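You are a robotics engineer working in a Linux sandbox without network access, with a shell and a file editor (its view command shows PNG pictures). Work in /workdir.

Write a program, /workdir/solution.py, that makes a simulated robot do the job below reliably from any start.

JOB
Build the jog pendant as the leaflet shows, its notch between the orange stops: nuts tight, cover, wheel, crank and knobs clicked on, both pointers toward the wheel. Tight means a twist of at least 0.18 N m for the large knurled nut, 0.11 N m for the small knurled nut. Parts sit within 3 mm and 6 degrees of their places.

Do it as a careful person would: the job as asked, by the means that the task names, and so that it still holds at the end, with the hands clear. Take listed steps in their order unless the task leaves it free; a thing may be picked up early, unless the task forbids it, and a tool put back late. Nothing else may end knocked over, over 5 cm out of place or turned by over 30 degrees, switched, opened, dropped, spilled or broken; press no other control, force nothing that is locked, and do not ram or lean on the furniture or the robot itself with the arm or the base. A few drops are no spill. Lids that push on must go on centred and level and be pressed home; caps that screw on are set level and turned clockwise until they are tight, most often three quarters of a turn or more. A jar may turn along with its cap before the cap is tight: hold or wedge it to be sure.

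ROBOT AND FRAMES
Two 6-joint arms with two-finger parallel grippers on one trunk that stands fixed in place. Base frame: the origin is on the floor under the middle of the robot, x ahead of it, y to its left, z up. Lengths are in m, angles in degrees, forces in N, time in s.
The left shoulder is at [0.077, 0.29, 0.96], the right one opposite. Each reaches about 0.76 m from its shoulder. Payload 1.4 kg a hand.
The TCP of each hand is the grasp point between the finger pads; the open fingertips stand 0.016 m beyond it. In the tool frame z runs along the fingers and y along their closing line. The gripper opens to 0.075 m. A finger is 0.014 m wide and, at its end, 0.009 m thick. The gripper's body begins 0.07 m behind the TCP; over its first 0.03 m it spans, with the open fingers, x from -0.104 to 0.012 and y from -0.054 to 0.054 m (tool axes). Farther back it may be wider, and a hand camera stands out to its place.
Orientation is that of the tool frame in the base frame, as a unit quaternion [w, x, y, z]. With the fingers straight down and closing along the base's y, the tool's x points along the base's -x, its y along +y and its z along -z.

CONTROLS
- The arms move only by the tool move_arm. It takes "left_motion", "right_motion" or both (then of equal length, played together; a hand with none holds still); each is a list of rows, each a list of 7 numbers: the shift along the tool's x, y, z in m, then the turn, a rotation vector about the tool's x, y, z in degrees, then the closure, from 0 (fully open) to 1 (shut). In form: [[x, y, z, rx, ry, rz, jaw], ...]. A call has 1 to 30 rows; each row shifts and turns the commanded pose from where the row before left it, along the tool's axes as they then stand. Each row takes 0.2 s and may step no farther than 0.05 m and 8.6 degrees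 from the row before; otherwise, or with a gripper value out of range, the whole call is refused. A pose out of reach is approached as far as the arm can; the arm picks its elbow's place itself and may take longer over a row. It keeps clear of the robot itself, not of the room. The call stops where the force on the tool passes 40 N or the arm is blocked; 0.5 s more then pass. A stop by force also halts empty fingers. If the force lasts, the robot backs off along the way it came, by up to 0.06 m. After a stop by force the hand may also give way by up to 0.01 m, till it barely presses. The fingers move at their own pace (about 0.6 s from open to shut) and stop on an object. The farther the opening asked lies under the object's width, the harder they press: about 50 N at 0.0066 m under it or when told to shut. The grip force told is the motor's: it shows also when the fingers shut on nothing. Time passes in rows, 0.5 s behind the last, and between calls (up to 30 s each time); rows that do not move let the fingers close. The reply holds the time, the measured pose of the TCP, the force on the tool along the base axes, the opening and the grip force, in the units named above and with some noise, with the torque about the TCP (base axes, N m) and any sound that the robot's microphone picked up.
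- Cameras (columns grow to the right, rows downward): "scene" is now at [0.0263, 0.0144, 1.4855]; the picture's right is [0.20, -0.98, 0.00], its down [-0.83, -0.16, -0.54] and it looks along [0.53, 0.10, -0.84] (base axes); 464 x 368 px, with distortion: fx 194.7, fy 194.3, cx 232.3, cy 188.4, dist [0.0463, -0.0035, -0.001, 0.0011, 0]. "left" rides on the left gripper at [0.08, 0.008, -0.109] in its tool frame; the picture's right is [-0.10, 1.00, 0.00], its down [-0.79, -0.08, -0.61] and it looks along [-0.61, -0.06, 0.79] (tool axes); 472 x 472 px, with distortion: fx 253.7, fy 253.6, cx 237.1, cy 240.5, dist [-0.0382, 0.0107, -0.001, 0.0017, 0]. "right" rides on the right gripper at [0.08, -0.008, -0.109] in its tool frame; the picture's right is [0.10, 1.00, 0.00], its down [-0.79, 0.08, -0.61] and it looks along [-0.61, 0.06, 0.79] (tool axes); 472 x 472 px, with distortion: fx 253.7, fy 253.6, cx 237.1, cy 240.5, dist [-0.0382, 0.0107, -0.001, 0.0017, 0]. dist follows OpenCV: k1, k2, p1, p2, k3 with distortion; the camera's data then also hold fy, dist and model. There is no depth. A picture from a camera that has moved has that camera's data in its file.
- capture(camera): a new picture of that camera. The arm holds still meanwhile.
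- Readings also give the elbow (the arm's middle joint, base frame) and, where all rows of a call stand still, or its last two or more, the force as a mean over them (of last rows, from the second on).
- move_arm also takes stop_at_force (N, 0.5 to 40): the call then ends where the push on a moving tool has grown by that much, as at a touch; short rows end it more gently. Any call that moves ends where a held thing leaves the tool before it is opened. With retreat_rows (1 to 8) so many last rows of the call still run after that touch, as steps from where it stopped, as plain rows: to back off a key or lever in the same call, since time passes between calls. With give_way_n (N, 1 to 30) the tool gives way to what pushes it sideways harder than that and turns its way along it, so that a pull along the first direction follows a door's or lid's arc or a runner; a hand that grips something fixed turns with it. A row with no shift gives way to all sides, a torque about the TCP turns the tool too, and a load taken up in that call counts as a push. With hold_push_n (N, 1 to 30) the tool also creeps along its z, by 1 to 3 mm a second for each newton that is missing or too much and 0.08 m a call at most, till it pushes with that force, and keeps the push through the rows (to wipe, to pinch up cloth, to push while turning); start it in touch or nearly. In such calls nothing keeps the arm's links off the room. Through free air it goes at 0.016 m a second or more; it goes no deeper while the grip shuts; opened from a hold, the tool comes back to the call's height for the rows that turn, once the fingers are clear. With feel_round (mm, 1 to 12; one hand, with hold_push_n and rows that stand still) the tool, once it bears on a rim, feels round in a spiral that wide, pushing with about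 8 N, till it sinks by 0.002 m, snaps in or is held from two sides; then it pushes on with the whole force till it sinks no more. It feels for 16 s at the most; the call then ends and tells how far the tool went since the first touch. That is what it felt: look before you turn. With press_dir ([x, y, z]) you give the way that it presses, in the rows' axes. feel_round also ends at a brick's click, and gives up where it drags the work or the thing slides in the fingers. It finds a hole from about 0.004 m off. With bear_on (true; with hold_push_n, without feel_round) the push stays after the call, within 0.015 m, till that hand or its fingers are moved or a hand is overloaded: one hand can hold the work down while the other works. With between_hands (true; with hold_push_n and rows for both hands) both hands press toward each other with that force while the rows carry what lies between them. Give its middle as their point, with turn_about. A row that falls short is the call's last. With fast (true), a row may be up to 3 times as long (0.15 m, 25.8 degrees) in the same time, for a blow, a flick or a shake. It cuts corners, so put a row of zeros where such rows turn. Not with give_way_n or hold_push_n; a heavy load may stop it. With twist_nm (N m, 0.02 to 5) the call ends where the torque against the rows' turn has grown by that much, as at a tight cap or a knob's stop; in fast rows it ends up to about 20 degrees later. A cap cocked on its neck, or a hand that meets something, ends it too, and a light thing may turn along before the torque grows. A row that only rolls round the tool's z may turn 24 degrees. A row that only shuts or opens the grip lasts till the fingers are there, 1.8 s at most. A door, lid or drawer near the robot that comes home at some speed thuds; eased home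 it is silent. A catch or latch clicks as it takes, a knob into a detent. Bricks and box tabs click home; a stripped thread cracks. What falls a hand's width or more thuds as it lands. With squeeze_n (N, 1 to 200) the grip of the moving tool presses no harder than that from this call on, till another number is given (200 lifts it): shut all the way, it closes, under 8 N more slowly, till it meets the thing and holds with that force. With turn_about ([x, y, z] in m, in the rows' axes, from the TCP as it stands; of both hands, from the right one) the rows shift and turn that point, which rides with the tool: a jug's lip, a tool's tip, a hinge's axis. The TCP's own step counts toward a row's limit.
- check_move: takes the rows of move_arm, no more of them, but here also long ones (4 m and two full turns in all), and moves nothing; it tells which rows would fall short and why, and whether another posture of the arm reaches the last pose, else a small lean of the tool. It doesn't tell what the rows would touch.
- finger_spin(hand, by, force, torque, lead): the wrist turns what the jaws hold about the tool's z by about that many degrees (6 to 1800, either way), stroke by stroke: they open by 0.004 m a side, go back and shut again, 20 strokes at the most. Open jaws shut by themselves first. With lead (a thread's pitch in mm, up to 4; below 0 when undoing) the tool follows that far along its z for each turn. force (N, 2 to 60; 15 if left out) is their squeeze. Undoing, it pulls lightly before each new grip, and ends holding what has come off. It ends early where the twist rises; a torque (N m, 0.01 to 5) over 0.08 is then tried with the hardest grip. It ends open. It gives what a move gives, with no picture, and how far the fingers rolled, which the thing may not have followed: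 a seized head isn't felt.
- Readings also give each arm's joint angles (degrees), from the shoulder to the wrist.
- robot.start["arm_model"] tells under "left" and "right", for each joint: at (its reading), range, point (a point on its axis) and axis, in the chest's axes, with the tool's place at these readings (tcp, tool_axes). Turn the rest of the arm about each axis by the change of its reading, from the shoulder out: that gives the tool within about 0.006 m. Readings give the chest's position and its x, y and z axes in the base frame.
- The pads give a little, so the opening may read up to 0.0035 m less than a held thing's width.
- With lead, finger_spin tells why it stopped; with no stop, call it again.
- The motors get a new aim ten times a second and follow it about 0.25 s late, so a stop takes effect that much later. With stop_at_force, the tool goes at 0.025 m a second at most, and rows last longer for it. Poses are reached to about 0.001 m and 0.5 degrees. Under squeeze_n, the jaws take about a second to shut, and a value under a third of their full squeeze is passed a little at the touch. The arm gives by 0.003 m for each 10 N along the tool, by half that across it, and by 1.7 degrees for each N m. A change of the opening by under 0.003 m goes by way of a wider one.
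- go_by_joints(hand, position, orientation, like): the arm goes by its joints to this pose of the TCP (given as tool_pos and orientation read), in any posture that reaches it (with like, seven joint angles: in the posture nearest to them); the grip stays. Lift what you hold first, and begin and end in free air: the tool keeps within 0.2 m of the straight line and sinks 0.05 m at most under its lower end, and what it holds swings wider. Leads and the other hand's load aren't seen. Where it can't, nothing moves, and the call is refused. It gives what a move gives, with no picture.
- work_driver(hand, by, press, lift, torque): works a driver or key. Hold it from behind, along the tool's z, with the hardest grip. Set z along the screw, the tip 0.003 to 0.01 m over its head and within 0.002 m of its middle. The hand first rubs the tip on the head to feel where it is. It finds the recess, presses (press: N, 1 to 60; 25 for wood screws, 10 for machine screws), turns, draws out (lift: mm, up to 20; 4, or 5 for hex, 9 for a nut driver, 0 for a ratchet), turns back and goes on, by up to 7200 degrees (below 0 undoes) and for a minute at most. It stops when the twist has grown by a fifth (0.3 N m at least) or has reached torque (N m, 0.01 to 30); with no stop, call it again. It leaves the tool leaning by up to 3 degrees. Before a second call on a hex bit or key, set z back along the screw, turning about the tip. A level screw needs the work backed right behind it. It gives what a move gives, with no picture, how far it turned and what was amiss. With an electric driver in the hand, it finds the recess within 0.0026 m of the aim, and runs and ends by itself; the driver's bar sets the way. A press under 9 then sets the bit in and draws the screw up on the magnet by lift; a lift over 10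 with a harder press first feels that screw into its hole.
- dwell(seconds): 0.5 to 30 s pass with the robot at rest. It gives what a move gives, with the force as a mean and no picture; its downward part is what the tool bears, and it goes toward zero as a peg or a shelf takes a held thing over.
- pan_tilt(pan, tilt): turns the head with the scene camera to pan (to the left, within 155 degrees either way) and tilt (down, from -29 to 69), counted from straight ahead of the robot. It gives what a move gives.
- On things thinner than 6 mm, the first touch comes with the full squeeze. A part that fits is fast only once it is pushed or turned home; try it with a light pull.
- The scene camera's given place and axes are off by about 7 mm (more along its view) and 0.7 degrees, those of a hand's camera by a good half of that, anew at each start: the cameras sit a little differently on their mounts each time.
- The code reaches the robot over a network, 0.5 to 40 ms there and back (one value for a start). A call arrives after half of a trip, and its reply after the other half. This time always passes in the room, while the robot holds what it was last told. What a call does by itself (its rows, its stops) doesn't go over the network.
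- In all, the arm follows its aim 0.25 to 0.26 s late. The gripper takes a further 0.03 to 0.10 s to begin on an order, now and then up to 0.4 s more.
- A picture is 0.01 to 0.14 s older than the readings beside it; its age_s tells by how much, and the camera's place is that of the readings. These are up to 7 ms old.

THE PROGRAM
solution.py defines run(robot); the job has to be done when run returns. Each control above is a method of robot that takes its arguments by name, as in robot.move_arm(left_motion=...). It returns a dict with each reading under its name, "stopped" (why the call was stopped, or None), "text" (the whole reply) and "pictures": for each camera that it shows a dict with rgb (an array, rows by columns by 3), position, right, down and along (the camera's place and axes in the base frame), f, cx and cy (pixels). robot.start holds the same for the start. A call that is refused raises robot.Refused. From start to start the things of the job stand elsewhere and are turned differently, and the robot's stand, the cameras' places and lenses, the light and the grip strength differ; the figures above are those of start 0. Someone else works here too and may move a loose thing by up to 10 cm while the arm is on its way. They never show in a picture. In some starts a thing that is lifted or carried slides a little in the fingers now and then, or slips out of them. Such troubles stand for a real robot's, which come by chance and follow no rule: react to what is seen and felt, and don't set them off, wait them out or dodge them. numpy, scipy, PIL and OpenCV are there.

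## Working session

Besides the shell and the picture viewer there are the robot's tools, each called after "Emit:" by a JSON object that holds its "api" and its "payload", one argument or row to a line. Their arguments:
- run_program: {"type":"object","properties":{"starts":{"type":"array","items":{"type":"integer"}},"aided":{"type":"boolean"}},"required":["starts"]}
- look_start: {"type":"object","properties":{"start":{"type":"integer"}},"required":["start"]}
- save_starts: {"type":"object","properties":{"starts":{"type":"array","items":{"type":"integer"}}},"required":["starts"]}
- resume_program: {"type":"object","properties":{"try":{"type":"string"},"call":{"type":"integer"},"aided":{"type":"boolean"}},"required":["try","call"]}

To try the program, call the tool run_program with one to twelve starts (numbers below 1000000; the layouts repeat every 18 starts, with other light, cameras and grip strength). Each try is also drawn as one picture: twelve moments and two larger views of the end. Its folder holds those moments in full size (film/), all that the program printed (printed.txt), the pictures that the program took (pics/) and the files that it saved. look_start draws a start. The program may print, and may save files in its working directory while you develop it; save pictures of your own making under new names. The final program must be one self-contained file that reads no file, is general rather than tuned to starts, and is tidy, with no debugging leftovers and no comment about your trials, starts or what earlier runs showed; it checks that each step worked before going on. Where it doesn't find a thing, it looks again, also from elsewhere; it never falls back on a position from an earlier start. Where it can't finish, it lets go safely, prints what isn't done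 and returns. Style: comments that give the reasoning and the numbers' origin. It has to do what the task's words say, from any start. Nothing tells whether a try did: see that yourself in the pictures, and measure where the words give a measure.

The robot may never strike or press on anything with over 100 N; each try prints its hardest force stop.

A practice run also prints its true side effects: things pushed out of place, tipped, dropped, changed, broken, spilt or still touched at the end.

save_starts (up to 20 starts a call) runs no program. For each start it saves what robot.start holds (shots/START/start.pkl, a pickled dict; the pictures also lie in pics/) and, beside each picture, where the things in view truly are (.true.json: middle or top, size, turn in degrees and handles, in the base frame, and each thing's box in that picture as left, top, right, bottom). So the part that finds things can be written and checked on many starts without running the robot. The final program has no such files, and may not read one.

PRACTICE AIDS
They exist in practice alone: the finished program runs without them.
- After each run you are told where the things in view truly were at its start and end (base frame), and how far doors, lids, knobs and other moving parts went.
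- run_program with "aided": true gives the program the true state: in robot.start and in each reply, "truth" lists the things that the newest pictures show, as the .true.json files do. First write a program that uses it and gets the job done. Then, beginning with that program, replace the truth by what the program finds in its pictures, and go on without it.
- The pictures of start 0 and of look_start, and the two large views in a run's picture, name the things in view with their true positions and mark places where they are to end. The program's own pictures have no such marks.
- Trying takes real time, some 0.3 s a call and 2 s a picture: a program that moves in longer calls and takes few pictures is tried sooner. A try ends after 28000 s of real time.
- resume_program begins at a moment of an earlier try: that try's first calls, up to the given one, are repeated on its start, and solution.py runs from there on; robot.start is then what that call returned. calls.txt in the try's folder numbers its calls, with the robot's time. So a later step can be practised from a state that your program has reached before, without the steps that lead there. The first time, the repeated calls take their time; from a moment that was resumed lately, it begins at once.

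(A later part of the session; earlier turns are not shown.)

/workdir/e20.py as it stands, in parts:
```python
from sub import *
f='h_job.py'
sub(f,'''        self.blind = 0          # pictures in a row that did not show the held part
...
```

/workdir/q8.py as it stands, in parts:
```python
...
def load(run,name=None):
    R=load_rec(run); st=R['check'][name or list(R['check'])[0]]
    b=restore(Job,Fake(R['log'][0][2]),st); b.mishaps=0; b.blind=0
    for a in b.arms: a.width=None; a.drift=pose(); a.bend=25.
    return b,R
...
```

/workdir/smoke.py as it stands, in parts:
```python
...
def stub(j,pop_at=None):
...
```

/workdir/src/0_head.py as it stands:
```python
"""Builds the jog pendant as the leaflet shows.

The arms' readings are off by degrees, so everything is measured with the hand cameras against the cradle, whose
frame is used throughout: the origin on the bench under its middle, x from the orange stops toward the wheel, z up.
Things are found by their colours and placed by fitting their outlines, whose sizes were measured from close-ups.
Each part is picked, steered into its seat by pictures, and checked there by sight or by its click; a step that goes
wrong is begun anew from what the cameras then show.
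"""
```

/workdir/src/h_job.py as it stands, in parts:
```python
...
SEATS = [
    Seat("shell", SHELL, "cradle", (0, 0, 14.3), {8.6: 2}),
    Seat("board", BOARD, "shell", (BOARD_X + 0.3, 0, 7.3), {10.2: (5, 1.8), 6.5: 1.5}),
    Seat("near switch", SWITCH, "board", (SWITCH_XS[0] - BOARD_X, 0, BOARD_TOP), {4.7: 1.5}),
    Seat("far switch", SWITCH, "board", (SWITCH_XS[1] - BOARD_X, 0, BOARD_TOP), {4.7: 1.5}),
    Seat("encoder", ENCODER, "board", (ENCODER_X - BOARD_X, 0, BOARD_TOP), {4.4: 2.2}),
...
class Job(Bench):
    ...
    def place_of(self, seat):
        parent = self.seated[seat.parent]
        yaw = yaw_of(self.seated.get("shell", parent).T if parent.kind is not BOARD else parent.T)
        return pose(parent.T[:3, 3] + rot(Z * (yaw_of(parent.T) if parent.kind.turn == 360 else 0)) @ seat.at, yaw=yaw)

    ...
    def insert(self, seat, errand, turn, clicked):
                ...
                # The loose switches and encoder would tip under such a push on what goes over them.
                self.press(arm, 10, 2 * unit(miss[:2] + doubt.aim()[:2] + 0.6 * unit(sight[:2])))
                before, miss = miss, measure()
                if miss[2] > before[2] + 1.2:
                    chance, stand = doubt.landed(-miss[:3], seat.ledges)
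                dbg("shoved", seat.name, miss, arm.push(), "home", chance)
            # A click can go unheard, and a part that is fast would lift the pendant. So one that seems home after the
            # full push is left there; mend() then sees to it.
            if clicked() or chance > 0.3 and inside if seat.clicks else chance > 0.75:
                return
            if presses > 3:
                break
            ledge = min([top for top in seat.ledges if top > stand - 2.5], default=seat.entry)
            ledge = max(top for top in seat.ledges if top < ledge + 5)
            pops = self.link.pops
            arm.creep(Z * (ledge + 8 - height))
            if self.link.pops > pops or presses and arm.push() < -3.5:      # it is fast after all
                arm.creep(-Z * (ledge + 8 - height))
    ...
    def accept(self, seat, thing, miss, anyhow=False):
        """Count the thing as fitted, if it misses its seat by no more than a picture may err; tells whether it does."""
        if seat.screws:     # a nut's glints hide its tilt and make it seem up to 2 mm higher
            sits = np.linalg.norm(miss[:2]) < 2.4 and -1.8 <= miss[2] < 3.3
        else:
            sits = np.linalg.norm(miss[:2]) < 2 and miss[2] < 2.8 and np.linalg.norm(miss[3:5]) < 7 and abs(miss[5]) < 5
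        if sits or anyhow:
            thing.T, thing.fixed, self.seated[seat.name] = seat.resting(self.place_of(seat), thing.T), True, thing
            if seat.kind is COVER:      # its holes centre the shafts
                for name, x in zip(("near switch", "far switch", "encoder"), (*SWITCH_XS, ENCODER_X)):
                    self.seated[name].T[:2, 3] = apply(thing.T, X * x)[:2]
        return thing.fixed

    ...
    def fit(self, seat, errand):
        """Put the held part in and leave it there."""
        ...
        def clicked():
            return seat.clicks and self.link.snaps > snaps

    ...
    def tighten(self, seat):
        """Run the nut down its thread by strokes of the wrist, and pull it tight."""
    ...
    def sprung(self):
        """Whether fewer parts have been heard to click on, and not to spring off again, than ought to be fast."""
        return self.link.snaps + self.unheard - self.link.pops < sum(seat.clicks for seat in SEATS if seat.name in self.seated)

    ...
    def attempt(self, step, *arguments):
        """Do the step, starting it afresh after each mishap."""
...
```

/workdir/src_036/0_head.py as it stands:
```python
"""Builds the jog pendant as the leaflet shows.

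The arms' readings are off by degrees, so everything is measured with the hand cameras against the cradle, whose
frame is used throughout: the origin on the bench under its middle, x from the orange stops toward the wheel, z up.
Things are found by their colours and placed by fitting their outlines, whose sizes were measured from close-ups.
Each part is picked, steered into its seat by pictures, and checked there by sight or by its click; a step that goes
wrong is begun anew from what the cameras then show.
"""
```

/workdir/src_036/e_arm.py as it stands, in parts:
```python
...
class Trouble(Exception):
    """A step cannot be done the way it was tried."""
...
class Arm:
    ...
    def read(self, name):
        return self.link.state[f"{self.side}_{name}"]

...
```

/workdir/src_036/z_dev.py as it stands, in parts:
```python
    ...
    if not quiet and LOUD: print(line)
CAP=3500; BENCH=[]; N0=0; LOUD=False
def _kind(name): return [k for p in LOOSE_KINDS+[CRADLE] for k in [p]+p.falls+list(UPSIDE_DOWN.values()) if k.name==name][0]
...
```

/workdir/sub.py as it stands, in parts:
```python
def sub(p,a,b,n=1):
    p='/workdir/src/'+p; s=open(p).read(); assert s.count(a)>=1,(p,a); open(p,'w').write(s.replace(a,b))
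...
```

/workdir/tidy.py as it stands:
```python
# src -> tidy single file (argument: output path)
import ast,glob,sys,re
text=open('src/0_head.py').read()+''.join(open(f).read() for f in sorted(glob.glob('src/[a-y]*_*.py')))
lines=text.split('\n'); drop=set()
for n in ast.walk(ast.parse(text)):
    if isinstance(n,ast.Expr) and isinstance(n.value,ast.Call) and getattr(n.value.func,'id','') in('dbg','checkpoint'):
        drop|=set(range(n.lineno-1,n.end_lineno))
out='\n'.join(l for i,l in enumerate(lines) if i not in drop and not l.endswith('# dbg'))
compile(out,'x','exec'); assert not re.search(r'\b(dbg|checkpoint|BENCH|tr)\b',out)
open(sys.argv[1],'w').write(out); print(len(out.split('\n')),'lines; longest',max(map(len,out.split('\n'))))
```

```bash
cd /workdir && cat > e21.py <<'E'
from sub import *
f='h_job.py'
sub(f,'''            if clicked() or chance > 0.3 and inside if seat.clicks else chance > 0.75:
''','''            if clicked() or (inside and chance > 0.3 if seat.clicks else chance > 0.75):
''')
sub(f,'''np.linalg.norm(miss[3:5]) < 7 and abs(miss[5]) < 5
''','''np.linalg.norm(miss[3:5]) < 7 and \\
                (abs(miss[5]) < 5 or not seat.kind.turn)
''')
E
python3 e21.py && grep -n "turn" src/c_parts.py | head -30; cat > smoke3.py <<'E'
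from smoke import *
g=Job.tighten.__globals__; g['tr']=lambda *a:''
for cp,lost in (('wheel on',1),('cover on',1),('crank on',1)):
    j,R=load('036_start41',cp); n=stub(j); j.unheard=0; j.mendings=0; j.look_at=lambda *a,**k:[1]
    def ms(views,thing,place): thing.T=place; return np.zeros(6),0.5
    j.measure_seated=ms
    j.link.snaps-=lost
    print(cp,j.sprung()); j.attempt(j.advance); print(j.sprung(),j.unheard,j.mendings,n)
# fit(): trouble after a click, and without
j,R=load('036_start41','large nut tight'); n=stub(j); j.unheard=0; j.mendings=0
seat=SEATS[11]; log=[]
class E: pass
e=E(); e.arm=j.arms[0]; e.goal=j.place_of(seat)
j.confirm=lambda *a:log.append('confirm')
def ins(seat,errand,turn,clicked): j.link.snaps+=1; raise Trouble('x')
j.insert=ins; j.fit(seat,e); print(log)
def ins(seat,errand,turn,clicked): raise Trouble('y')
j.insert=ins
try: j.fit(seat,e)
except Trouble as t: print('raised',t)
E
./build.sh t_job.py; python3 smoke3.py; python3 tidy.py v/tidy.py; python3 -m pyflakes v/tidy.py 2>&1 | head
```

```text
15:        return [(inner, 13.8), (inner + 7.85, 13.8), (inner + 7.85, 23), (inner + 1.7, 23), (inner, 19.8)]
24:    return s
49:    return s
75:    return s
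92:    return s
100:    return s
111:    return s
120:    return s
127:    return s
138:    return s
146:    return s
156:    return s
165:    return s
175:    return s
183:    return s
191:    return s
197:    turn: the smallest turn about z after which it looks the same (0 if round).
201:    def __init__(self, name, shape, turn, grips=(), count=1):
202:        self.name, self.shape, self.turn, self.grips, self.count = name, shape, turn, grips, count
203:        shape.round = turn == 0
223:    def __init__(self, part, tilt, centre, slack, turn, grips, *paints, body=None):
227:        super().__init__(f"{part.name} tipped by {tilt} degrees", shape.moved(self.stance), turn, grips)
238:    return [((0, 0, 0.3), width, ALL_ROUND, 0), ((0, 0, 2), width, ALL_ROUND, 3)]
wheel on True
Mishap: a part was pressed home without a click.
False 1 0 [47]
cover on True
Mishap: a part was pressed home without a click.
False 1 0 [47]
crank on True
Mishap: a part was pressed home without a click.
False 1 0 [98]
['confirm']
raised y
2780 lines; longest 131
python3.13: No module named pyflakes
```

```bash
cd /workdir && cat > undef.py <<'E'
import symtable,builtins,sys,ast
src=open(sys.argv[1]).read(); top=symtable.symtable(src,'x','exec')
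known={s.get_name() for s in top.get_symbols() if s.is_assigned() or s.is_imported() or s.is_namespace()}|set(dir(builtins))
used=set()
def walk(t):
    for s in t.get_symbols():
        if s.is_global() and s.is_referenced():
            used.add(s.get_name())
            if s.get_name() not in known: print('undefined',s.get_name(),t.get_name())
        if t.get_type()=='function' and s.is_local() and s.is_assigned() and not s.is_referenced() and not s.is_parameter() and s.get_name()!='_' and not any(s.get_name() in [x.get_name() for x in c.get_symbols()] for c in t.get_children()): print('unused local',s.get_name(),t.get_name())
    for c in t.get_children(): walk(c)
walk(top)
print('unused globals',[n for n in known-set(dir(builtins))-used])
tree=ast.parse(src); attrs={n.attr for n in ast.walk(tree) if isinstance(n,ast.Attribute) and isinstance(n.ctx,ast.Load)}
print('unused methods',[(c.name,f.name) for c in tree.body if isinstance(c,ast.ClassDef) for f in c.body if isinstance(f,ast.FunctionDef) and f.name not in attrs and not f.name.startswith('__')])
print('unread attrs',{n.attr for n in ast.walk(tree) if isinstance(n,ast.Attribute) and isinstance(n.ctx,ast.Store)}-attrs)
E
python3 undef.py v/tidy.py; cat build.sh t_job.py
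```

```text
unused local angle tube
unused local section cradle_shape
unused local sx cradle_shape
unused local sy cradle_shape
unused local y cradle_shape
unused local side tone
unused local own locate
unused local spreads find_cradle
unused local yaw find_cradle
unused local d genexpr
unused local spots best_views
unused local judge identify
unused local spots eyelet_turn
unused local side finger_points
unused local nearer measure_mount
unused local aim find_cradle
unused local x find_cradle
unused local y find_cradle
unused local level travel
unused local inward travel
unused local q travel
unused local corners free_places
unused local spot free_places
unused local centred swivel
unused local skin neighbours
unused local planner visit
unused local xs mend
unused local ys mend
unused local x mend
unused globals ['_', 'run', 'finger_shape']
unused methods []
unread attrs set()
#!/bin/bash
cd /workdir; (cat src/[a-y]*_*.py src/z_dev.py; cat "$@") > solution.py; python3 -m py_compile solution.py
_run=run
def run(robot): dev_run(robot,_run)
```

```bash
cd /workdir && sed -i 's/^CAP=3500/CAP=4300/' src/z_dev.py && ./build.sh t_job.py && grep -n "^CAP" solution.py
```

```text
2843:CAP=4300; BENCH=[]; N0=0; LOUD=False
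```

Emit:
{"api": "run_program", "payload": {
  "starts": [42,43,44,45,46,47]
}}

```text
start 42: the program ran to its end; ended at 2315 s after 1446 calls; force stops 0; side effects: none; picture: runs/037_start42/film.png
truly, at the start (base frame, m): back shell middle [0.434, 0.237, 0.749], turned 90.0 degrees; circuit board middle [0.439, 0.502, 0.749], turned 89.0 degrees; round encoder middle [0.49, 0.356, 0.763], turned 3.0 degrees; rotary switch middle [0.523, 0.422, 0.76], turned -94.0 degrees; rotary switch middle [0.363, 0.407, 0.76], turned -26.0 degrees; cable gland middle [0.321, 0.478, 0.747], turned -61.0 degrees; scale ring middle [0.391, -0.051, 0.751], turned -50.0 degrees; front cover middle [0.361, 0.017, 0.746], turned -89.0 degrees; large knurled nut middle [0.391, -0.048, 0.744], turned -121.0 degrees; hand wheel middle [0.481, -0.079, 0.747], turned -96.0 degrees; crank handle middle [0.293, -0.036, 0.753], turned -126.0 degrees; small knurled nut middle [0.421, -0.185, 0.744], turned -89.0 degrees; small knurled nut middle [0.421, -0.131, 0.744], turned 152.0 degrees; selector knob middle [0.554, 0.129, 0.748], turned -141.0 degrees; selector knob middle [0.531, 0.027, 0.748], turned -73.0 degrees; assembly cradle middle [0.4, 0.13, 0.752], turned -90.0 degrees
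truly, at the end (base frame, m): back shell middle [0.4, 0.13, 0.763], turned -90.0 degrees; cable gland middle [0.311, 0.13, 0.765], turned -90.0 degrees; scale ring middle [0.446, 0.13, 0.788], turned -63.0 degrees; front cover middle [0.4, 0.13, 0.779], turned -90.0 degrees; large knurled nut middle [0.446, 0.13, 0.795], turned -176.0 degrees; hand wheel middle [0.446, 0.13, 0.807], turned -90.0 degrees; crank handle middle [0.446, 0.115, 0.819], turned -95.0 degrees; small knurled nut middle [0.39, 0.13, 0.789], turned -36.0 degrees; small knurled nut middle [0.356, 0.13, 0.789], turned -174.0 degrees; selector knob middle [0.356, 0.13, 0.801], turned -90.0 degrees; selector knob middle [0.39, 0.13, 0.801], turned -90.0 degrees; board rest middle [0.375, 0.34, 0.748], turned -90.0 degrees; crank block middle [0.33, -0.16, 0.747], turned -90.0 degrees; assembly cradle middle [0.4, 0.13, 0.752], turned -90.0 degrees; ring peg middle [0.335, -0.075, 0.748], turned -90.0 degrees; pendant cord middle [0.539, -0.487, 1.065]
The pendant is built.
real 2859 cpu 375

start 43: the program ran to its end; ended at 2293 s after 1462 calls; force stops 0; side effects: none; picture: runs/037_start43/film.png
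truly, at the start (base frame, m): back shell middle [0.367, 0.218, 0.749], turned -93.0 degrees; circuit board middle [0.426, 0.316, 0.765], turned -87.0 degrees; round encoder middle [0.536, 0.244, 0.763], turned -47.0 degrees; rotary switch middle [0.543, 0.172, 0.76], turned 175.0 degrees; rotary switch middle [0.529, 0.429, 0.76], turned 168.0 degrees; cable gland middle [0.415, 0.397, 0.747], turned 58.0 degrees; scale ring middle [0.442, -0.123, 0.754], turned -40.0 degrees; front cover middle [0.398, -0.031, 0.746], turned -86.0 degrees; large knurled nut middle [0.427, -0.115, 0.744], turned -103.0 degrees; hand wheel middle [0.488, -0.112, 0.747], turned -97.0 degrees; crank handle middle [0.605, -0.135, 0.753], turned 46.0 degrees; small knurled nut middle [0.396, -0.223, 0.744], turned -81.0 degrees; small knurled nut middle [0.448, -0.206, 0.744], turned 98.0 degrees; selector knob middle [0.564, 0.024, 0.748], turned -80.0 degrees; selector knob middle [0.56, -0.045, 0.748], turned -92.0 degrees; ring peg middle [0.335, -0.125, 0.748], turned -90.0 degrees
truly, at the end (base frame, m): back shell middle [0.4, 0.08, 0.763], turned -90.0 degrees; cable gland middle [0.311, 0.081, 0.765], turned -90.0 degrees; scale ring middle [0.445, 0.079, 0.788], turned 22.0 degrees; front cover middle [0.4, 0.08, 0.779], turned -90.0 degrees; large knurled nut middle [0.446, 0.08, 0.795], turned -114.0 degrees; hand wheel middle [0.446, 0.08, 0.807], turned -91.0 degrees; crank handle middle [0.446, 0.065, 0.819], turned 76.0 degrees; small knurled nut middle [0.39, 0.08, 0.789], turned -45.0 degrees; small knurled nut middle [0.356, 0.08, 0.789], turned -153.0 degrees; selector knob middle [0.356, 0.08, 0.801], turned -91.0 degrees; selector knob middle [0.39, 0.08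, 0.801], turned -89.0 degrees; crank block middle [0.33, -0.21, 0.747], turned -90.0 degrees; board rest middle [0.425, 0.315, 0.748], turned -87.0 degrees; ring peg middle [0.335, -0.125, 0.748], turned -90.0 degrees; assembly cradle middle [0.4, 0.08, 0.752], turned -90.0 degrees; pendant cord middle [0.539, -0.537, 1.065]
Mishap: the fingers did not get the large nut.
Mishap: the knob is no longer where it was.
The pendant is built.
real 2902 cpu 387

start 44: the program ran to its end; ended at 2462 s after 1536 calls; force stops 0; side effects: none; picture: runs/037_start44/film.png
truly, at the start (base frame, m): back shell middle [0.424, 0.192, 0.749], turned -89.0 degrees; circuit board middle [0.409, 0.423, 0.757], turned 80.0 degrees; round encoder middle [0.565, 0.028, 0.763], turned -128.0 degrees; rotary switch middle [0.638, 0.302, 0.76], turned 48.0 degrees; rotary switch middle [0.302, 0.38, 0.76], turned -164.0 degrees; scale ring middle [0.458, -0.226, 0.749], turned 161.0 degrees; front cover middle [0.361, -0.044, 0.746], turned -90.0 degrees; large knurled nut middle [0.399, -0.129, 0.744], turned -58.0 degrees; hand wheel middle [0.552, -0.149, 0.747], turned 112.0 degrees; crank handle middle [0.447, -0.14, 0.753], turned 41.0 degrees; small knurled nut middle [0.383, -0.232, 0.744], turned -28.0 degrees; small knurled nut middle [0.44, -0.215, 0.744], turned -158.0 degrees; selector knob middle [0.495, -0.021, 0.748], turned -97.0 degrees; selector knob middle [0.488, -0.13, 0.748], turned -67.0 degrees; ring peg middle [0.335, -0.125, 0.748], turned -90.0 degrees; crank block middle [0.33, -0.21, 0.747], turned -90.0 degrees
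truly, at the end (base frame, m): back shell middle [0.401, 0.08, 0.763], turned -90.0 degrees; cable gland middle [0.311, 0.08, 0.765], turned -90.0 degrees; scale ring middle [0.446, 0.08, 0.788], turned -169.0 degrees; front cover middle [0.401, 0.08, 0.779], turned -91.0 degrees; large knurled nut middle [0.447, 0.08, 0.795], turned -70.0 degrees; hand wheel middle [0.447, 0.08, 0.807], turned -91.0 degrees; crank handle middle [0.446, 0.065, 0.819], turned 55.0 degrees; small knurled nut middle [0.357, 0.081, 0.789], turned 85.0 degrees; small knurled nut middle [0.391, 0.08, 0.789], turned 178.0 degrees; selector knob middle [0.357, 0.081, 0.801], turned -94.0 degrees; selector knob middle [0.391, 0.08, 0.801], turned -91.0 degrees; board rest middle [0.375, 0.29, 0.748], turned -90.0 degrees; crank block middle [0.33, -0.21, 0.747], turned -90.0 degrees; ring peg middle [0.335, -0.125, 0.748], turned -90.0 degrees; assembly cradle middle [0.4, 0.08, 0.752], turned -90.0 degrees; pendant cord middle [0.539, -0.537, 1.065]
Mishap: the left arm was stopped: stopped in row 6 (left hand): the held thing left the tool; the commanded pose is now the measured one.
Mishap: the encoder is no longer where it was.
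Mishap: the right arm was stopped: out of reach.
The pendant is built.
real 3117 cpu 414

start 45: the program ran to its end; ended at 2587 s after 1565 calls; force stops 0; side effects: none; picture: runs/037_start45/film.png
truly, at the start (base frame, m): back shell middle [0.43, 0.247, 0.749], turned -100.0 degrees; circuit board middle [0.394, 0.345, 0.765], turned 127.0 degrees; round encoder middle [0.579, 0.096, 0.763], turned 55.0 degrees; rotary switch middle [0.608, 0.35, 0.76], turned 22.0 degrees; rotary switch middle [0.296, 0.469, 0.76], turned -164.0 degrees; cable gland middle [0.362, 0.42, 0.747], turned -77.0 degrees; scale ring middle [0.327, 0.005, 0.756], turned 46.0 degrees; front cover middle [0.373, 0.009, 0.746], turned -87.0 degrees; large knurled nut middle [0.429, -0.058, 0.744], turned -85.0 degrees; hand wheel middle [0.495, -0.046, 0.747], turned 1.0 degrees; crank handle middle [0.385, -0.062, 0.753], turned 159.0 degrees; small knurled nut middle [0.396, -0.185, 0.744], turned -101.0 degrees; small knurled nut middle [0.517, -0.138, 0.744], turned -77.0 degrees; selector knob middle [0.551, 0.042, 0.748], turned 159.0 degrees; selector knob middle [0.429, -0.116, 0.748], turned -84.0 degrees; handwheel pendant middle [0.41, -0.618, 1.022], turned -94.0 degrees
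truly, at the end (base frame, m): back shell middle [0.4, 0.13, 0.763], turned -90.0 degrees; cable gland middle [0.311, 0.13, 0.765], turned -90.0 degrees; scale ring middle [0.446, 0.129, 0.788], turned -16.0 degrees; front cover middle [0.4, 0.13, 0.779], turned -91.0 degrees; hand wheel middle [0.446, 0.129, 0.807], turned -93.0 degrees; crank handle middle [0.446, 0.114, 0.819], turned 174.0 degrees; small knurled nut middle [0.39, 0.13, 0.789], turned -67.0 degrees; small knurled nut middle [0.356, 0.13, 0.789], turned -26.0 degrees; selector knob middle [0.356, 0.13, 0.801], turned -90.0 degrees; selector knob middle [0.39, 0.13, 0.801], turned -89.0 degrees; crank block middle [0.33, -0.16, 0.747], turned -90.0 degrees; board rest middle [0.437, 0.342, 0.748], turned -100.0 degrees; assembly cradle middle [0.4, 0.13, 0.752], turned -90.0 degrees; pendant cord middle [0.539, -0.487, 1.065]; ring peg middle [0.335, -0.075, 0.748], turned -90.0 degrees
Mishap: the back shell is no longer where it was.
Mishap: the fingers are not round the small nut.
The pendant is built.
real 3188 cpu 440

start 46: the program ran to its end; ended at 1570 s after 918 calls; force stops 0; side effects: none; picture: runs/037_start46/film.png
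truly, at the start (base frame, m): back shell middle [0.415, 0.293, 0.749], turned -83.0 degrees; circuit board middle [0.569, 0.403, 0.749], turned -173.0 degrees; round encoder middle [0.588, 0.211, 0.763], turned 67.0 degrees; rotary switch middle [0.613, 0.285, 0.76], turned -8.0 degrees; rotary switch middle [0.542, 0.548, 0.76], turned -55.0 degrees; cable gland middle [0.422, 0.491, 0.747], turned -48.0 degrees; scale ring middle [0.381, 0.079, 0.756], turned -111.0 degrees; front cover middle [0.412, 0.063, 0.746], turned -94.0 degrees; large knurled nut middle [0.442, -0.041, 0.744], turned -103.0 degrees; hand wheel middle [0.557, -0.041, 0.747], turned -116.0 degrees; crank handle middle [0.459, -0.101, 0.753], turned -172.0 degrees; small knurled nut middle [0.448, -0.153, 0.744], turned -81.0 degrees; small knurled nut middle [0.51, -0.165, 0.744], turned 50.0 degrees; selector knob middle [0.606, 0.122, 0.748], turned -71.0 degrees; selector knob middle [0.54, 0.098, 0.748], turned -84.0 degrees; step knob middle [0.402, -0.559, 1.001], turned to -0.0 degrees (shut 0.0, open -90.0)
truly, at the end (base frame, m): back shell middle [0.45, 0.18, 0.763], turned -90.0 degrees; round encoder middle [0.495, 0.18, 0.786], turned 65.0 degrees; rotary switch middle [0.406, 0.18, 0.783], turned 0.0 degrees; rotary switch middle [0.439, 0.18, 0.783], turned -90.0 degrees; cable gland middle [0.361, 0.181, 0.765], turned -90.0 degrees; scale ring middle [0.495, 0.179, 0.788], turned -93.0 degrees; front cover middle [0.45, 0.18, 0.779], turned -90.0 degrees; large knurled nut middle [0.442, -0.041, 0.744], turned -103.0 degrees; hand wheel middle [0.557, -0.041, 0.747], turned -116.0 degrees; crank handle middle [0.459, -0.101, 0.753], turned -172.0 degrees; small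 knurled nut middle [0.406, 0.18, 0.789], turned -33.0 degrees; small knurled nut middle [0.521, -0.196, 0.744], turned 111.0 degrees; selector knob middle [0.606, 0.122, 0.748], turned -71.0 degrees; selector knob middle [0.54, 0.098, 0.748], turned -84.0 degrees; step knob middle [0.402, -0.559, 1.001], turned to -0.0 degrees (shut 0.0, open -90.0); axis knob middle [0.431, -0.556, 1.03], turned to -0.0 degrees (shut 0.0, open -135.0)
truly, parts that move: step knob turns from 0 (shut) to -90 (open) degrees: -0 at the start, -0 to -0 on the way, -0 at the end; axis knob turns from 0 (shut) to -135 (open) degrees: -0 at the start, -0 to -0 on the way, -0 at the end
Mishap: the right arm was stopped: out of reach.
Mishap: the left arm was stopped: stopped in row 1 (left hand): the held thing left the tool; the commanded pose is now the measured one.
Mishap: the fingers did not get the small nut properly.
Mishap: no arm can take the small nut to its place.
Mishap: no arm can take the small nut to its place.
Mishap: no arm can take the small nut to its place.
Mishap: no arm can take the small nut to its place.
Mishap: no arm can take the small nut to its place.
Mishap: no arm can take the small nut to its place.
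Mishap: no arm can take the small nut to its place.
Mishap: no arm can take the small nut to its place.
Mishap: no arm can take the small nut to its place.
Stopped, because no arm can take the small nut to its place.
Not done: far nut, large nut, wheel, near knob, far knob, crank.
real 1817 cpu 378

start 47: the program ran to its end; ended at 1604 s after 959 calls; force stops 0; side effects: none; picture: runs/037_start47/film.png
truly, at the start (base frame, m): back shell middle [0.362, 0.299, 0.749], turned 109.0 degrees; circuit board middle [0.425, 0.492, 0.758], turned -20.0 degrees; rotary switch middle [0.556, 0.261, 0.76], turned -143.0 degrees; rotary switch middle [0.331, 0.512, 0.76], turned 135.0 degrees; cable gland middle [0.477, 0.558, 0.747], turned 137.0 degrees; scale ring middle [0.296, 0.01, 0.753], turned 31.0 degrees; front cover middle [0.359, 0.051, 0.746], turned -85.0 degrees; large knurled nut middle [0.389, -0.028, 0.744], turned -118.0 degrees; hand wheel middle [0.579, 0.083, 0.747], turned -91.0 degrees; crank handle middle [0.501, -0.148, 0.753], turned -95.0 degrees; small knurled nut middle [0.439, -0.038, 0.744], turned -97.0 degrees; small knurled nut middle [0.45, -0.12, 0.744], turned -96.0 degrees; selector knob middle [0.505, 0.078, 0.748], turned 39.0 degrees; selector knob middle [0.538, -0.019, 0.748], turned -100.0 degrees; handwheel pendant middle [0.41, -0.568, 1.022], turned -94.0 degrees; pendant cord middle [0.539, -0.437, 1.065]
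truly, at the end (base frame, m): back shell middle [0.4, 0.18, 0.763], turned -90.0 degrees; round encoder middle [0.447, 0.179, 0.786], turned 179.0 degrees; cable gland middle [0.311, 0.18, 0.765], turned -90.0 degrees; scale ring middle [0.359, 0.174, 0.801], turned 5.0 degrees; front cover middle [0.4, 0.18, 0.779], turned -90.0 degrees; large knurled nut middle [0.389, -0.028, 0.744], turned -118.0 degrees; hand wheel middle [0.474, 0.033, 0.747], turned -120.0 degrees; small knurled nut middle [0.439, -0.038, 0.744], turned -97.0 degrees; small knurled nut middle [0.45, -0.12, 0.744], turned -96.0 degrees; selector knob middle [0.505, 0.078, 0.748], turned 39.0 degrees; selector knob middle [0.538, -0.019, 0.748], turned -100.0 degrees; board rest middle [0.379, 0.405, 0.748], turned -93.0 degrees; assembly cradle middle [0.4, 0.18, 0.752], turned -90.0 degrees; crank block middle [0.33, -0.11, 0.747], turned -90.0 degrees; pendant cord middle [0.539, -0.437, 1.065]; ring peg middle [0.335, -0.025, 0.748], turned -90.0 degrees
truly, parts that move: axis knob turns from 0 (shut) to -135 (open) degrees: -0 at the start, -0 to -0 on the way, -0 at the end; step knob turns from 0 (shut) to -90 (open) degrees: -0 at the start, -0 to -0 on the way, -0 at the end
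Mishap: the right arm was stopped: out of reach.
Mishap: the gland does not go into its place.
Mishap: the fingers did not get the scale ring properly.
Mishap: the scale ring is no longer where it was.
Mishap: the scale ring is no longer where it was.
Mishap: the fingers are not round the scale ring.
Mishap: the scale ring is no longer where it was.
Mishap: the fingers are not round the scale ring.
Mishap: no arm can take the scale ring to its place.
Mishap: no arm can take the scale ring to its place.
Mishap: no arm can take the scale ring to its place.
Mishap: the scale ring is no longer where it was.
Mishap: the scale ring is no longer where it was.
Stopped, because the scale ring is no longer where it was.
Not done: ring, near nut, far nut, large nut, wheel, near knob, far knob, crank.
real 1765 cpu 405
```

```bash
cd /workdir; grep -n -E "TROUBLE|DONE|errand|relay|direct|roll|inspect small|grip " runs/037_start46/log.txt | tail -60 | cut -c1-190
```

```text
535: 397  673s errand gland left 0.84 yaw 41.40 lean 20.00 open 32.80
556: 413  692s grip 17.50 18.80
592: 437  728s DONE gland 0 0 
605: 447  746s relay scale ring left 6.16 [-70.0 100.0 0.0] 0.00 lean 0.00 tilt 0.00
634: 463  788s grip 53.40 54.80
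649: 480  819s direct 0.08
650: 480  819s errand cover left 0.08 yaw -4.05 lean 0.00 open 71.80
673: 494  838s grip 56.80 57.80
751: 537  898s DONE cover 1 0 
759: 543  907s direct 0.30
760: 543  907s errand ring left 0.30 yaw 30.17 lean 0.00 open 68.80
797: 566  938s grip 52.70 54.80
805: 570  942s TROUBLE the left arm was stopped: stopped in row 1 (left hand): the held thing left the tool; the commanded pose is now the measured one
822: 581  963s direct 0.48
823: 581  963s errand ring left 0.48 yaw 30.00 lean 0.00 open 68.80
836: 592  980s grip 52.10 54.80
893: 623 1016s DONE ring 1 0 
896: 630 1031s inspect small nut 0.59 [-1.4 -3.5 -0.2 0.1 -0.1 -0.0] tilt 0.17 [-2.5 -334.6 2.7] #238
897: 630 1031s direct 8.23
898: 630 1031s relay small nut right 4.64 [-100.0 -170.0 0.0] 0.00 lean 10.00 tilt 0.00
908: 641 1051s grip 22.30 22.30
920: 662 1085s inspect small nut 0.59 [-1.1 1.0 -0.7 0.2 -0.1 -0.0] tilt 0.17 [-100.9 -169.8 3.2] #246
921: 662 1085s direct 0.03
922: 662 1085s errand near nut left 0.03 yaw -45.24 lean 0.00 open 36.30
950: 681 1110s grip 21.30 22.30
987: 704 1143s DONE near nut 1 0 
1103: 823 1372s DONE near nut 1 0 
1107: 830 1386s inspect small nut 0.50 [-0.8 0.4 -1.4 0.1 -0.0 -0.0] tilt 0.13 [58.8 -344.3 2.4] #295
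1108: 830 1386s direct 13.62
1109: 830 1386s relay small nut right 10.66 [-25.0 -170.0 0.0] 120.00 lean 45.00 tilt 0.00
1134: 854 1421s grip 0.20 22.30
1135: 855 1422s TROUBLE the fingers did not get the small nut properly
1139: 862 1434s inspect small nut 0.02 [4.9 -8.8 -0.4 -0.1 0.1 0.0] tilt 0.02 [63.0 -354.8 4.0] #305
1150: 866 1440s inspect small nut 0.54 [-0.2 0.7 0.3 -0.0 -0.0 -0.0] tilt 0.06 [70.5 -378.0 4.3] #307
1151: 866 1440s direct None
1152: 866 1440s TROUBLE no arm can take the small nut to its place
1154: 870 1452s inspect small nut 0.54 [-0.1 0.6 -0.1 0.0 0.0 -0.0] tilt 0.06 [70.4 -377.4 4.2] #308
1155: 870 1452s direct None
1156: 870 1452s TROUBLE no arm can take the small nut to its place
1158: 875 1465s inspect small nut 0.57 [-0.4 1.0 0.2 0.0 -0.0 0.0] tilt 0.06 [70.0 -376.4 4.4] #309
1159: 875 1465s direct None
1160: 875 1465s TROUBLE no arm can take the small nut to its place
1163: 881 1481s inspect small nut 0.50 [0.6 -0.7 0.4 -0.2 -0.1 -0.0] tilt 0.27 [70.6 -377.1 4.8] #311
1164: 881 1481s direct None
1165: 881 1481s TROUBLE no arm can take the small nut to its place
1168: 887 1494s inspect small nut 0.51 [-0.7 -0.1 -0.1 -0.0 0.0 -0.0] tilt 0.27 [70.0 -377.2 4.7] #313
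1169: 887 1494s direct None
1170: 887 1494s TROUBLE no arm can take the small nut to its place
1173: 893 1509s inspect small nut 0.52 [0.3 0.5 -0.1 -0.0 -0.0 0.0] tilt 0.30 [70.3 -376.7 4.6] #315
1174: 893 1509s direct None
1175: 893 1509s TROUBLE no arm can take the small nut to its place
1178: 899 1523s inspect small nut 0.52 [-0.2 1.2 -0.0 0.0 -0.0 0.0] tilt 0.28 [70.0 -375.4 4.6] #317
1179: 899 1523s direct None
1180: 899 1523s TROUBLE no arm can take the small nut to its place
1183: 906 1539s inspect small nut 0.50 [1.4 -2.0 -0.2 -2.7 -2.4 -0.0] tilt 3.93 [71.3 -377.2 4.4] #319
1184: 906 1539s direct None
1185: 906 1539s TROUBLE no arm can take the small nut to its place
1188: 912 1552s inspect small nut 0.51 [-1.6 1.3 -0.1 2.7 2.5 0.0] tilt 0.22 [69.8 -376.1 4.4] #321
1189: 912 1552s direct None
1190: 912 1552s TROUBLE no arm can take the small nut to its place
```

```bash
cd /workdir && grep -n -E "TROUBLE|DONE|errand|relay|direct|roll|inspect scale|grip |landed ring|seated scale" runs/037_start47/log.txt | tail -80 | cut -c1-190
```

```text
202: 157  281s direct 1.26
203: 157  281s errand board left 1.26 yaw -19.72 lean 0.00 open 24.80
220: 167  304s grip 9.50 10.80
263: 192  347s DONE board 0 0 
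268: 196  354s direct 0.56
269: 196  354s errand near switch left 0.56 yaw 38.04 lean 10.00 open 33.80
284: 209  368s grip 18.60 19.80
322: 235  404s DONE near switch 0 0 
327: 241  416s direct 1.41
328: 241  416s errand far switch left 1.41 yaw -42.38 lean 10.00 open 33.80
340: 252  435s grip 18.60 19.80
383: 281  474s DONE far switch 0 0 
387: 285  481s direct 1.85
388: 285  481s errand encoder left 1.85 yaw 14.96 lean 20.00 open 49
400: 296  495s grip 34.10 35
438: 324  534s DONE encoder 0 0 
463: 359  601s direct None
464: 359  601s relay cable gland left 19.30 [65.0 280.0 0.0] 120.00 lean 40.00 tilt 0.00
488: 377  629s grip 25.50 33
500: 396  658s direct 1.52
501: 396  658s errand gland left 1.52 yaw 119.16 lean 10.00 open 32.80
513: 406  670s grip 17.60 18.80
749: 555  896s TROUBLE the gland does not go into its place
758: 572  928s direct 0.67
759: 572  928s errand gland left 0.67 yaw -0.10 lean 0.00 open 32.80
775: 583  943s grip 17.80 18.80
819: 610  977s DONE gland 0 0 
830: 620  995s inspect scale ring 0.49 [0.1 -1.5 1.3 -0.0 2.2 0.9] tilt 21.47 [-104.2 -170.8 13.4] #223
831: 620  995s relay scale ring left 1.48 [-40.0 100.0 0.0] 30.00 lean 0.00 tilt 0.00
847: 630 1011s grip 0.00 54.80
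848: 631 1012s TROUBLE the fingers did not get the scale ring properly
872: 650 1045s inspect scale ring 0.04 [11.2 6.9 -11.9 -24.6 -1.7 -0.0] tilt 0.08 [-93.0 -161.6 2.2] #235
878: 654 1051s direct 0.10
879: 654 1051s errand cover left 0.10 yaw 4.64 lean 0.00 open 71.80
892: 662 1062s grip 57.00 57.80
954: 697 1111s DONE cover 1 0 
981: 732 1170s inspect scale ring 0.27 [-0.4 13.4 3.3 9.1 9.6 -2.0] tilt 50.29 [211.6 -205.1 23.1] #269
993: 742 1193s inspect scale ring 0.56 [-8.3 -0.4 11.7 -1.4 2.2 1.4] tilt 44.46 [215.7 -79.9 30.6] #273
994: 742 1193s direct None
1000: 746 1207s relay hand wheel left 5.12 [65.0 -140.0 0.0] -30.00 lean 35.00 tilt 0.00
1010: 756 1226s grip 44.60 45.60
1024: 779 1259s inspect scale ring 0.44 [-7.7 -2.1 5.9 0.2 2.9 -0.0] tilt 47.40 [208.1 -82.1 36.4] #284
1025: 779 1259s direct None
1026: 779 1259s relay scale ring left 6.57 [138.8 70.3 13.4] 2.19 lean 80.00 tilt 30.00
1030: 783 1279s TROUBLE the scale ring is no longer where it was
1034: 792 1292s inspect scale ring 0.52 [4.0 7.1 -8.6 0.2 0.8 -0.2] tilt 48.21 [212.1 -75.0 27.8] #288
1035: 792 1292s direct None
1036: 792 1292s relay scale ring left 6.63 [153.8 100.0 13.5] 0.00 lean 80.00 tilt 30.00
1040: 797 1309s TROUBLE the scale ring is no longer where it was
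1044: 808 1327s inspect scale ring 0.46 [-17.7 -1.2 22.1 -0.2 -1.7 0.1] tilt 46.55 [194.4 -76.2 50.0] #292
1045: 808 1327s direct None
1046: 808 1327s relay scale ring left 4.58 [154.2 70.2 9.2] 0.92 lean 70.00 tilt 20.00
1080: 832 1362s TROUBLE the fingers are not round the scale ring
1087: 841 1375s inspect scale ring 0.02 [-10.4 10.6 -62.2 -2.0 -37.1 -0.0] tilt 0.01 [130.5 -9.7 2.6] #306
1098: 849 1388s inspect scale ring 0.52 [-6.3 10.5 2.3 -0.4 2.0 0.6] tilt 47.77 [215.6 -77.4 22.7] #310
1099: 849 1388s direct None
1100: 849 1388s relay scale ring left 8.65 [153.8 100.0 13.5] 0.00 lean 80.00 tilt 30.00
1108: 855 1405s TROUBLE the scale ring is no longer where it was
1112: 864 1418s inspect scale ring 0.44 [0.1 21.4 9.0 0.2 5.3 -0.4] tilt 46.36 [210.9 -42.6 33.8] #315
1113: 864 1418s direct None
1114: 864 1418s relay scale ring left 6.11 [154.1 100.0 9.2] 0.00 lean 70.00 tilt 20.00
1149: 888 1457s TROUBLE the fingers are not round the scale ring
1156: 897 1471s inspect scale ring 0.01 [-9.7 2.1 -62.2 -1.3 -36.0 0.0] tilt 0.02 [124.7 14.7 2.4] #329
1169: 905 1484s inspect scale ring 0.34 [3.3 -0.1 1.0 1.8 3.5 6.1] tilt 43.46 [247.4 -81.6 19.9] #333
1170: 905 1484s direct None
1171: 905 1484s TROUBLE no arm can take the scale ring to its place
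1175: 917 1507s inspect scale ring 0.42 [-1.2 2.5 3.5 1.1 -0.8 -1.2] tilt 43.30 [246.2 -79.2 23.5] #336
1176: 917 1507s direct None
1177: 917 1507s TROUBLE no arm can take the scale ring to its place
1181: 925 1522s inspect scale ring 0.42 [-7.8 -2.0 4.7 0.5 1.4 0.3] tilt 44.76 [238.5 -81.2 28.1] #339
1182: 925 1522s direct None
1183: 925 1522s TROUBLE no arm can take the scale ring to its place
1187: 935 1544s inspect scale ring 0.33 [-7.1 -2.8 3.4 0.3 0.4 -0.0] tilt 45.24 [231.4 -84.0 31.4] #342
1188: 935 1544s direct None
1189: 935 1544s relay scale ring left 7.78 [138.8 70.3 13.4] 2.19 lean 80.00 tilt 30.00
1193: 939 1562s TROUBLE the scale ring is no longer where it was
1197: 950 1578s inspect scale ring 0.36 [-10.0 8.3 -8.6 -14.5 8.4 15.8] tilt 49.29 [221.8 -74.8 22.7] #346
1198: 950 1578s direct None
1199: 950 1578s relay scale ring left 10.96 [153.4 100.0 17.3] 0.00 lean 90.00 tilt 40.00
1203: 954 1594s TROUBLE the scale ring is no longer where it was
```

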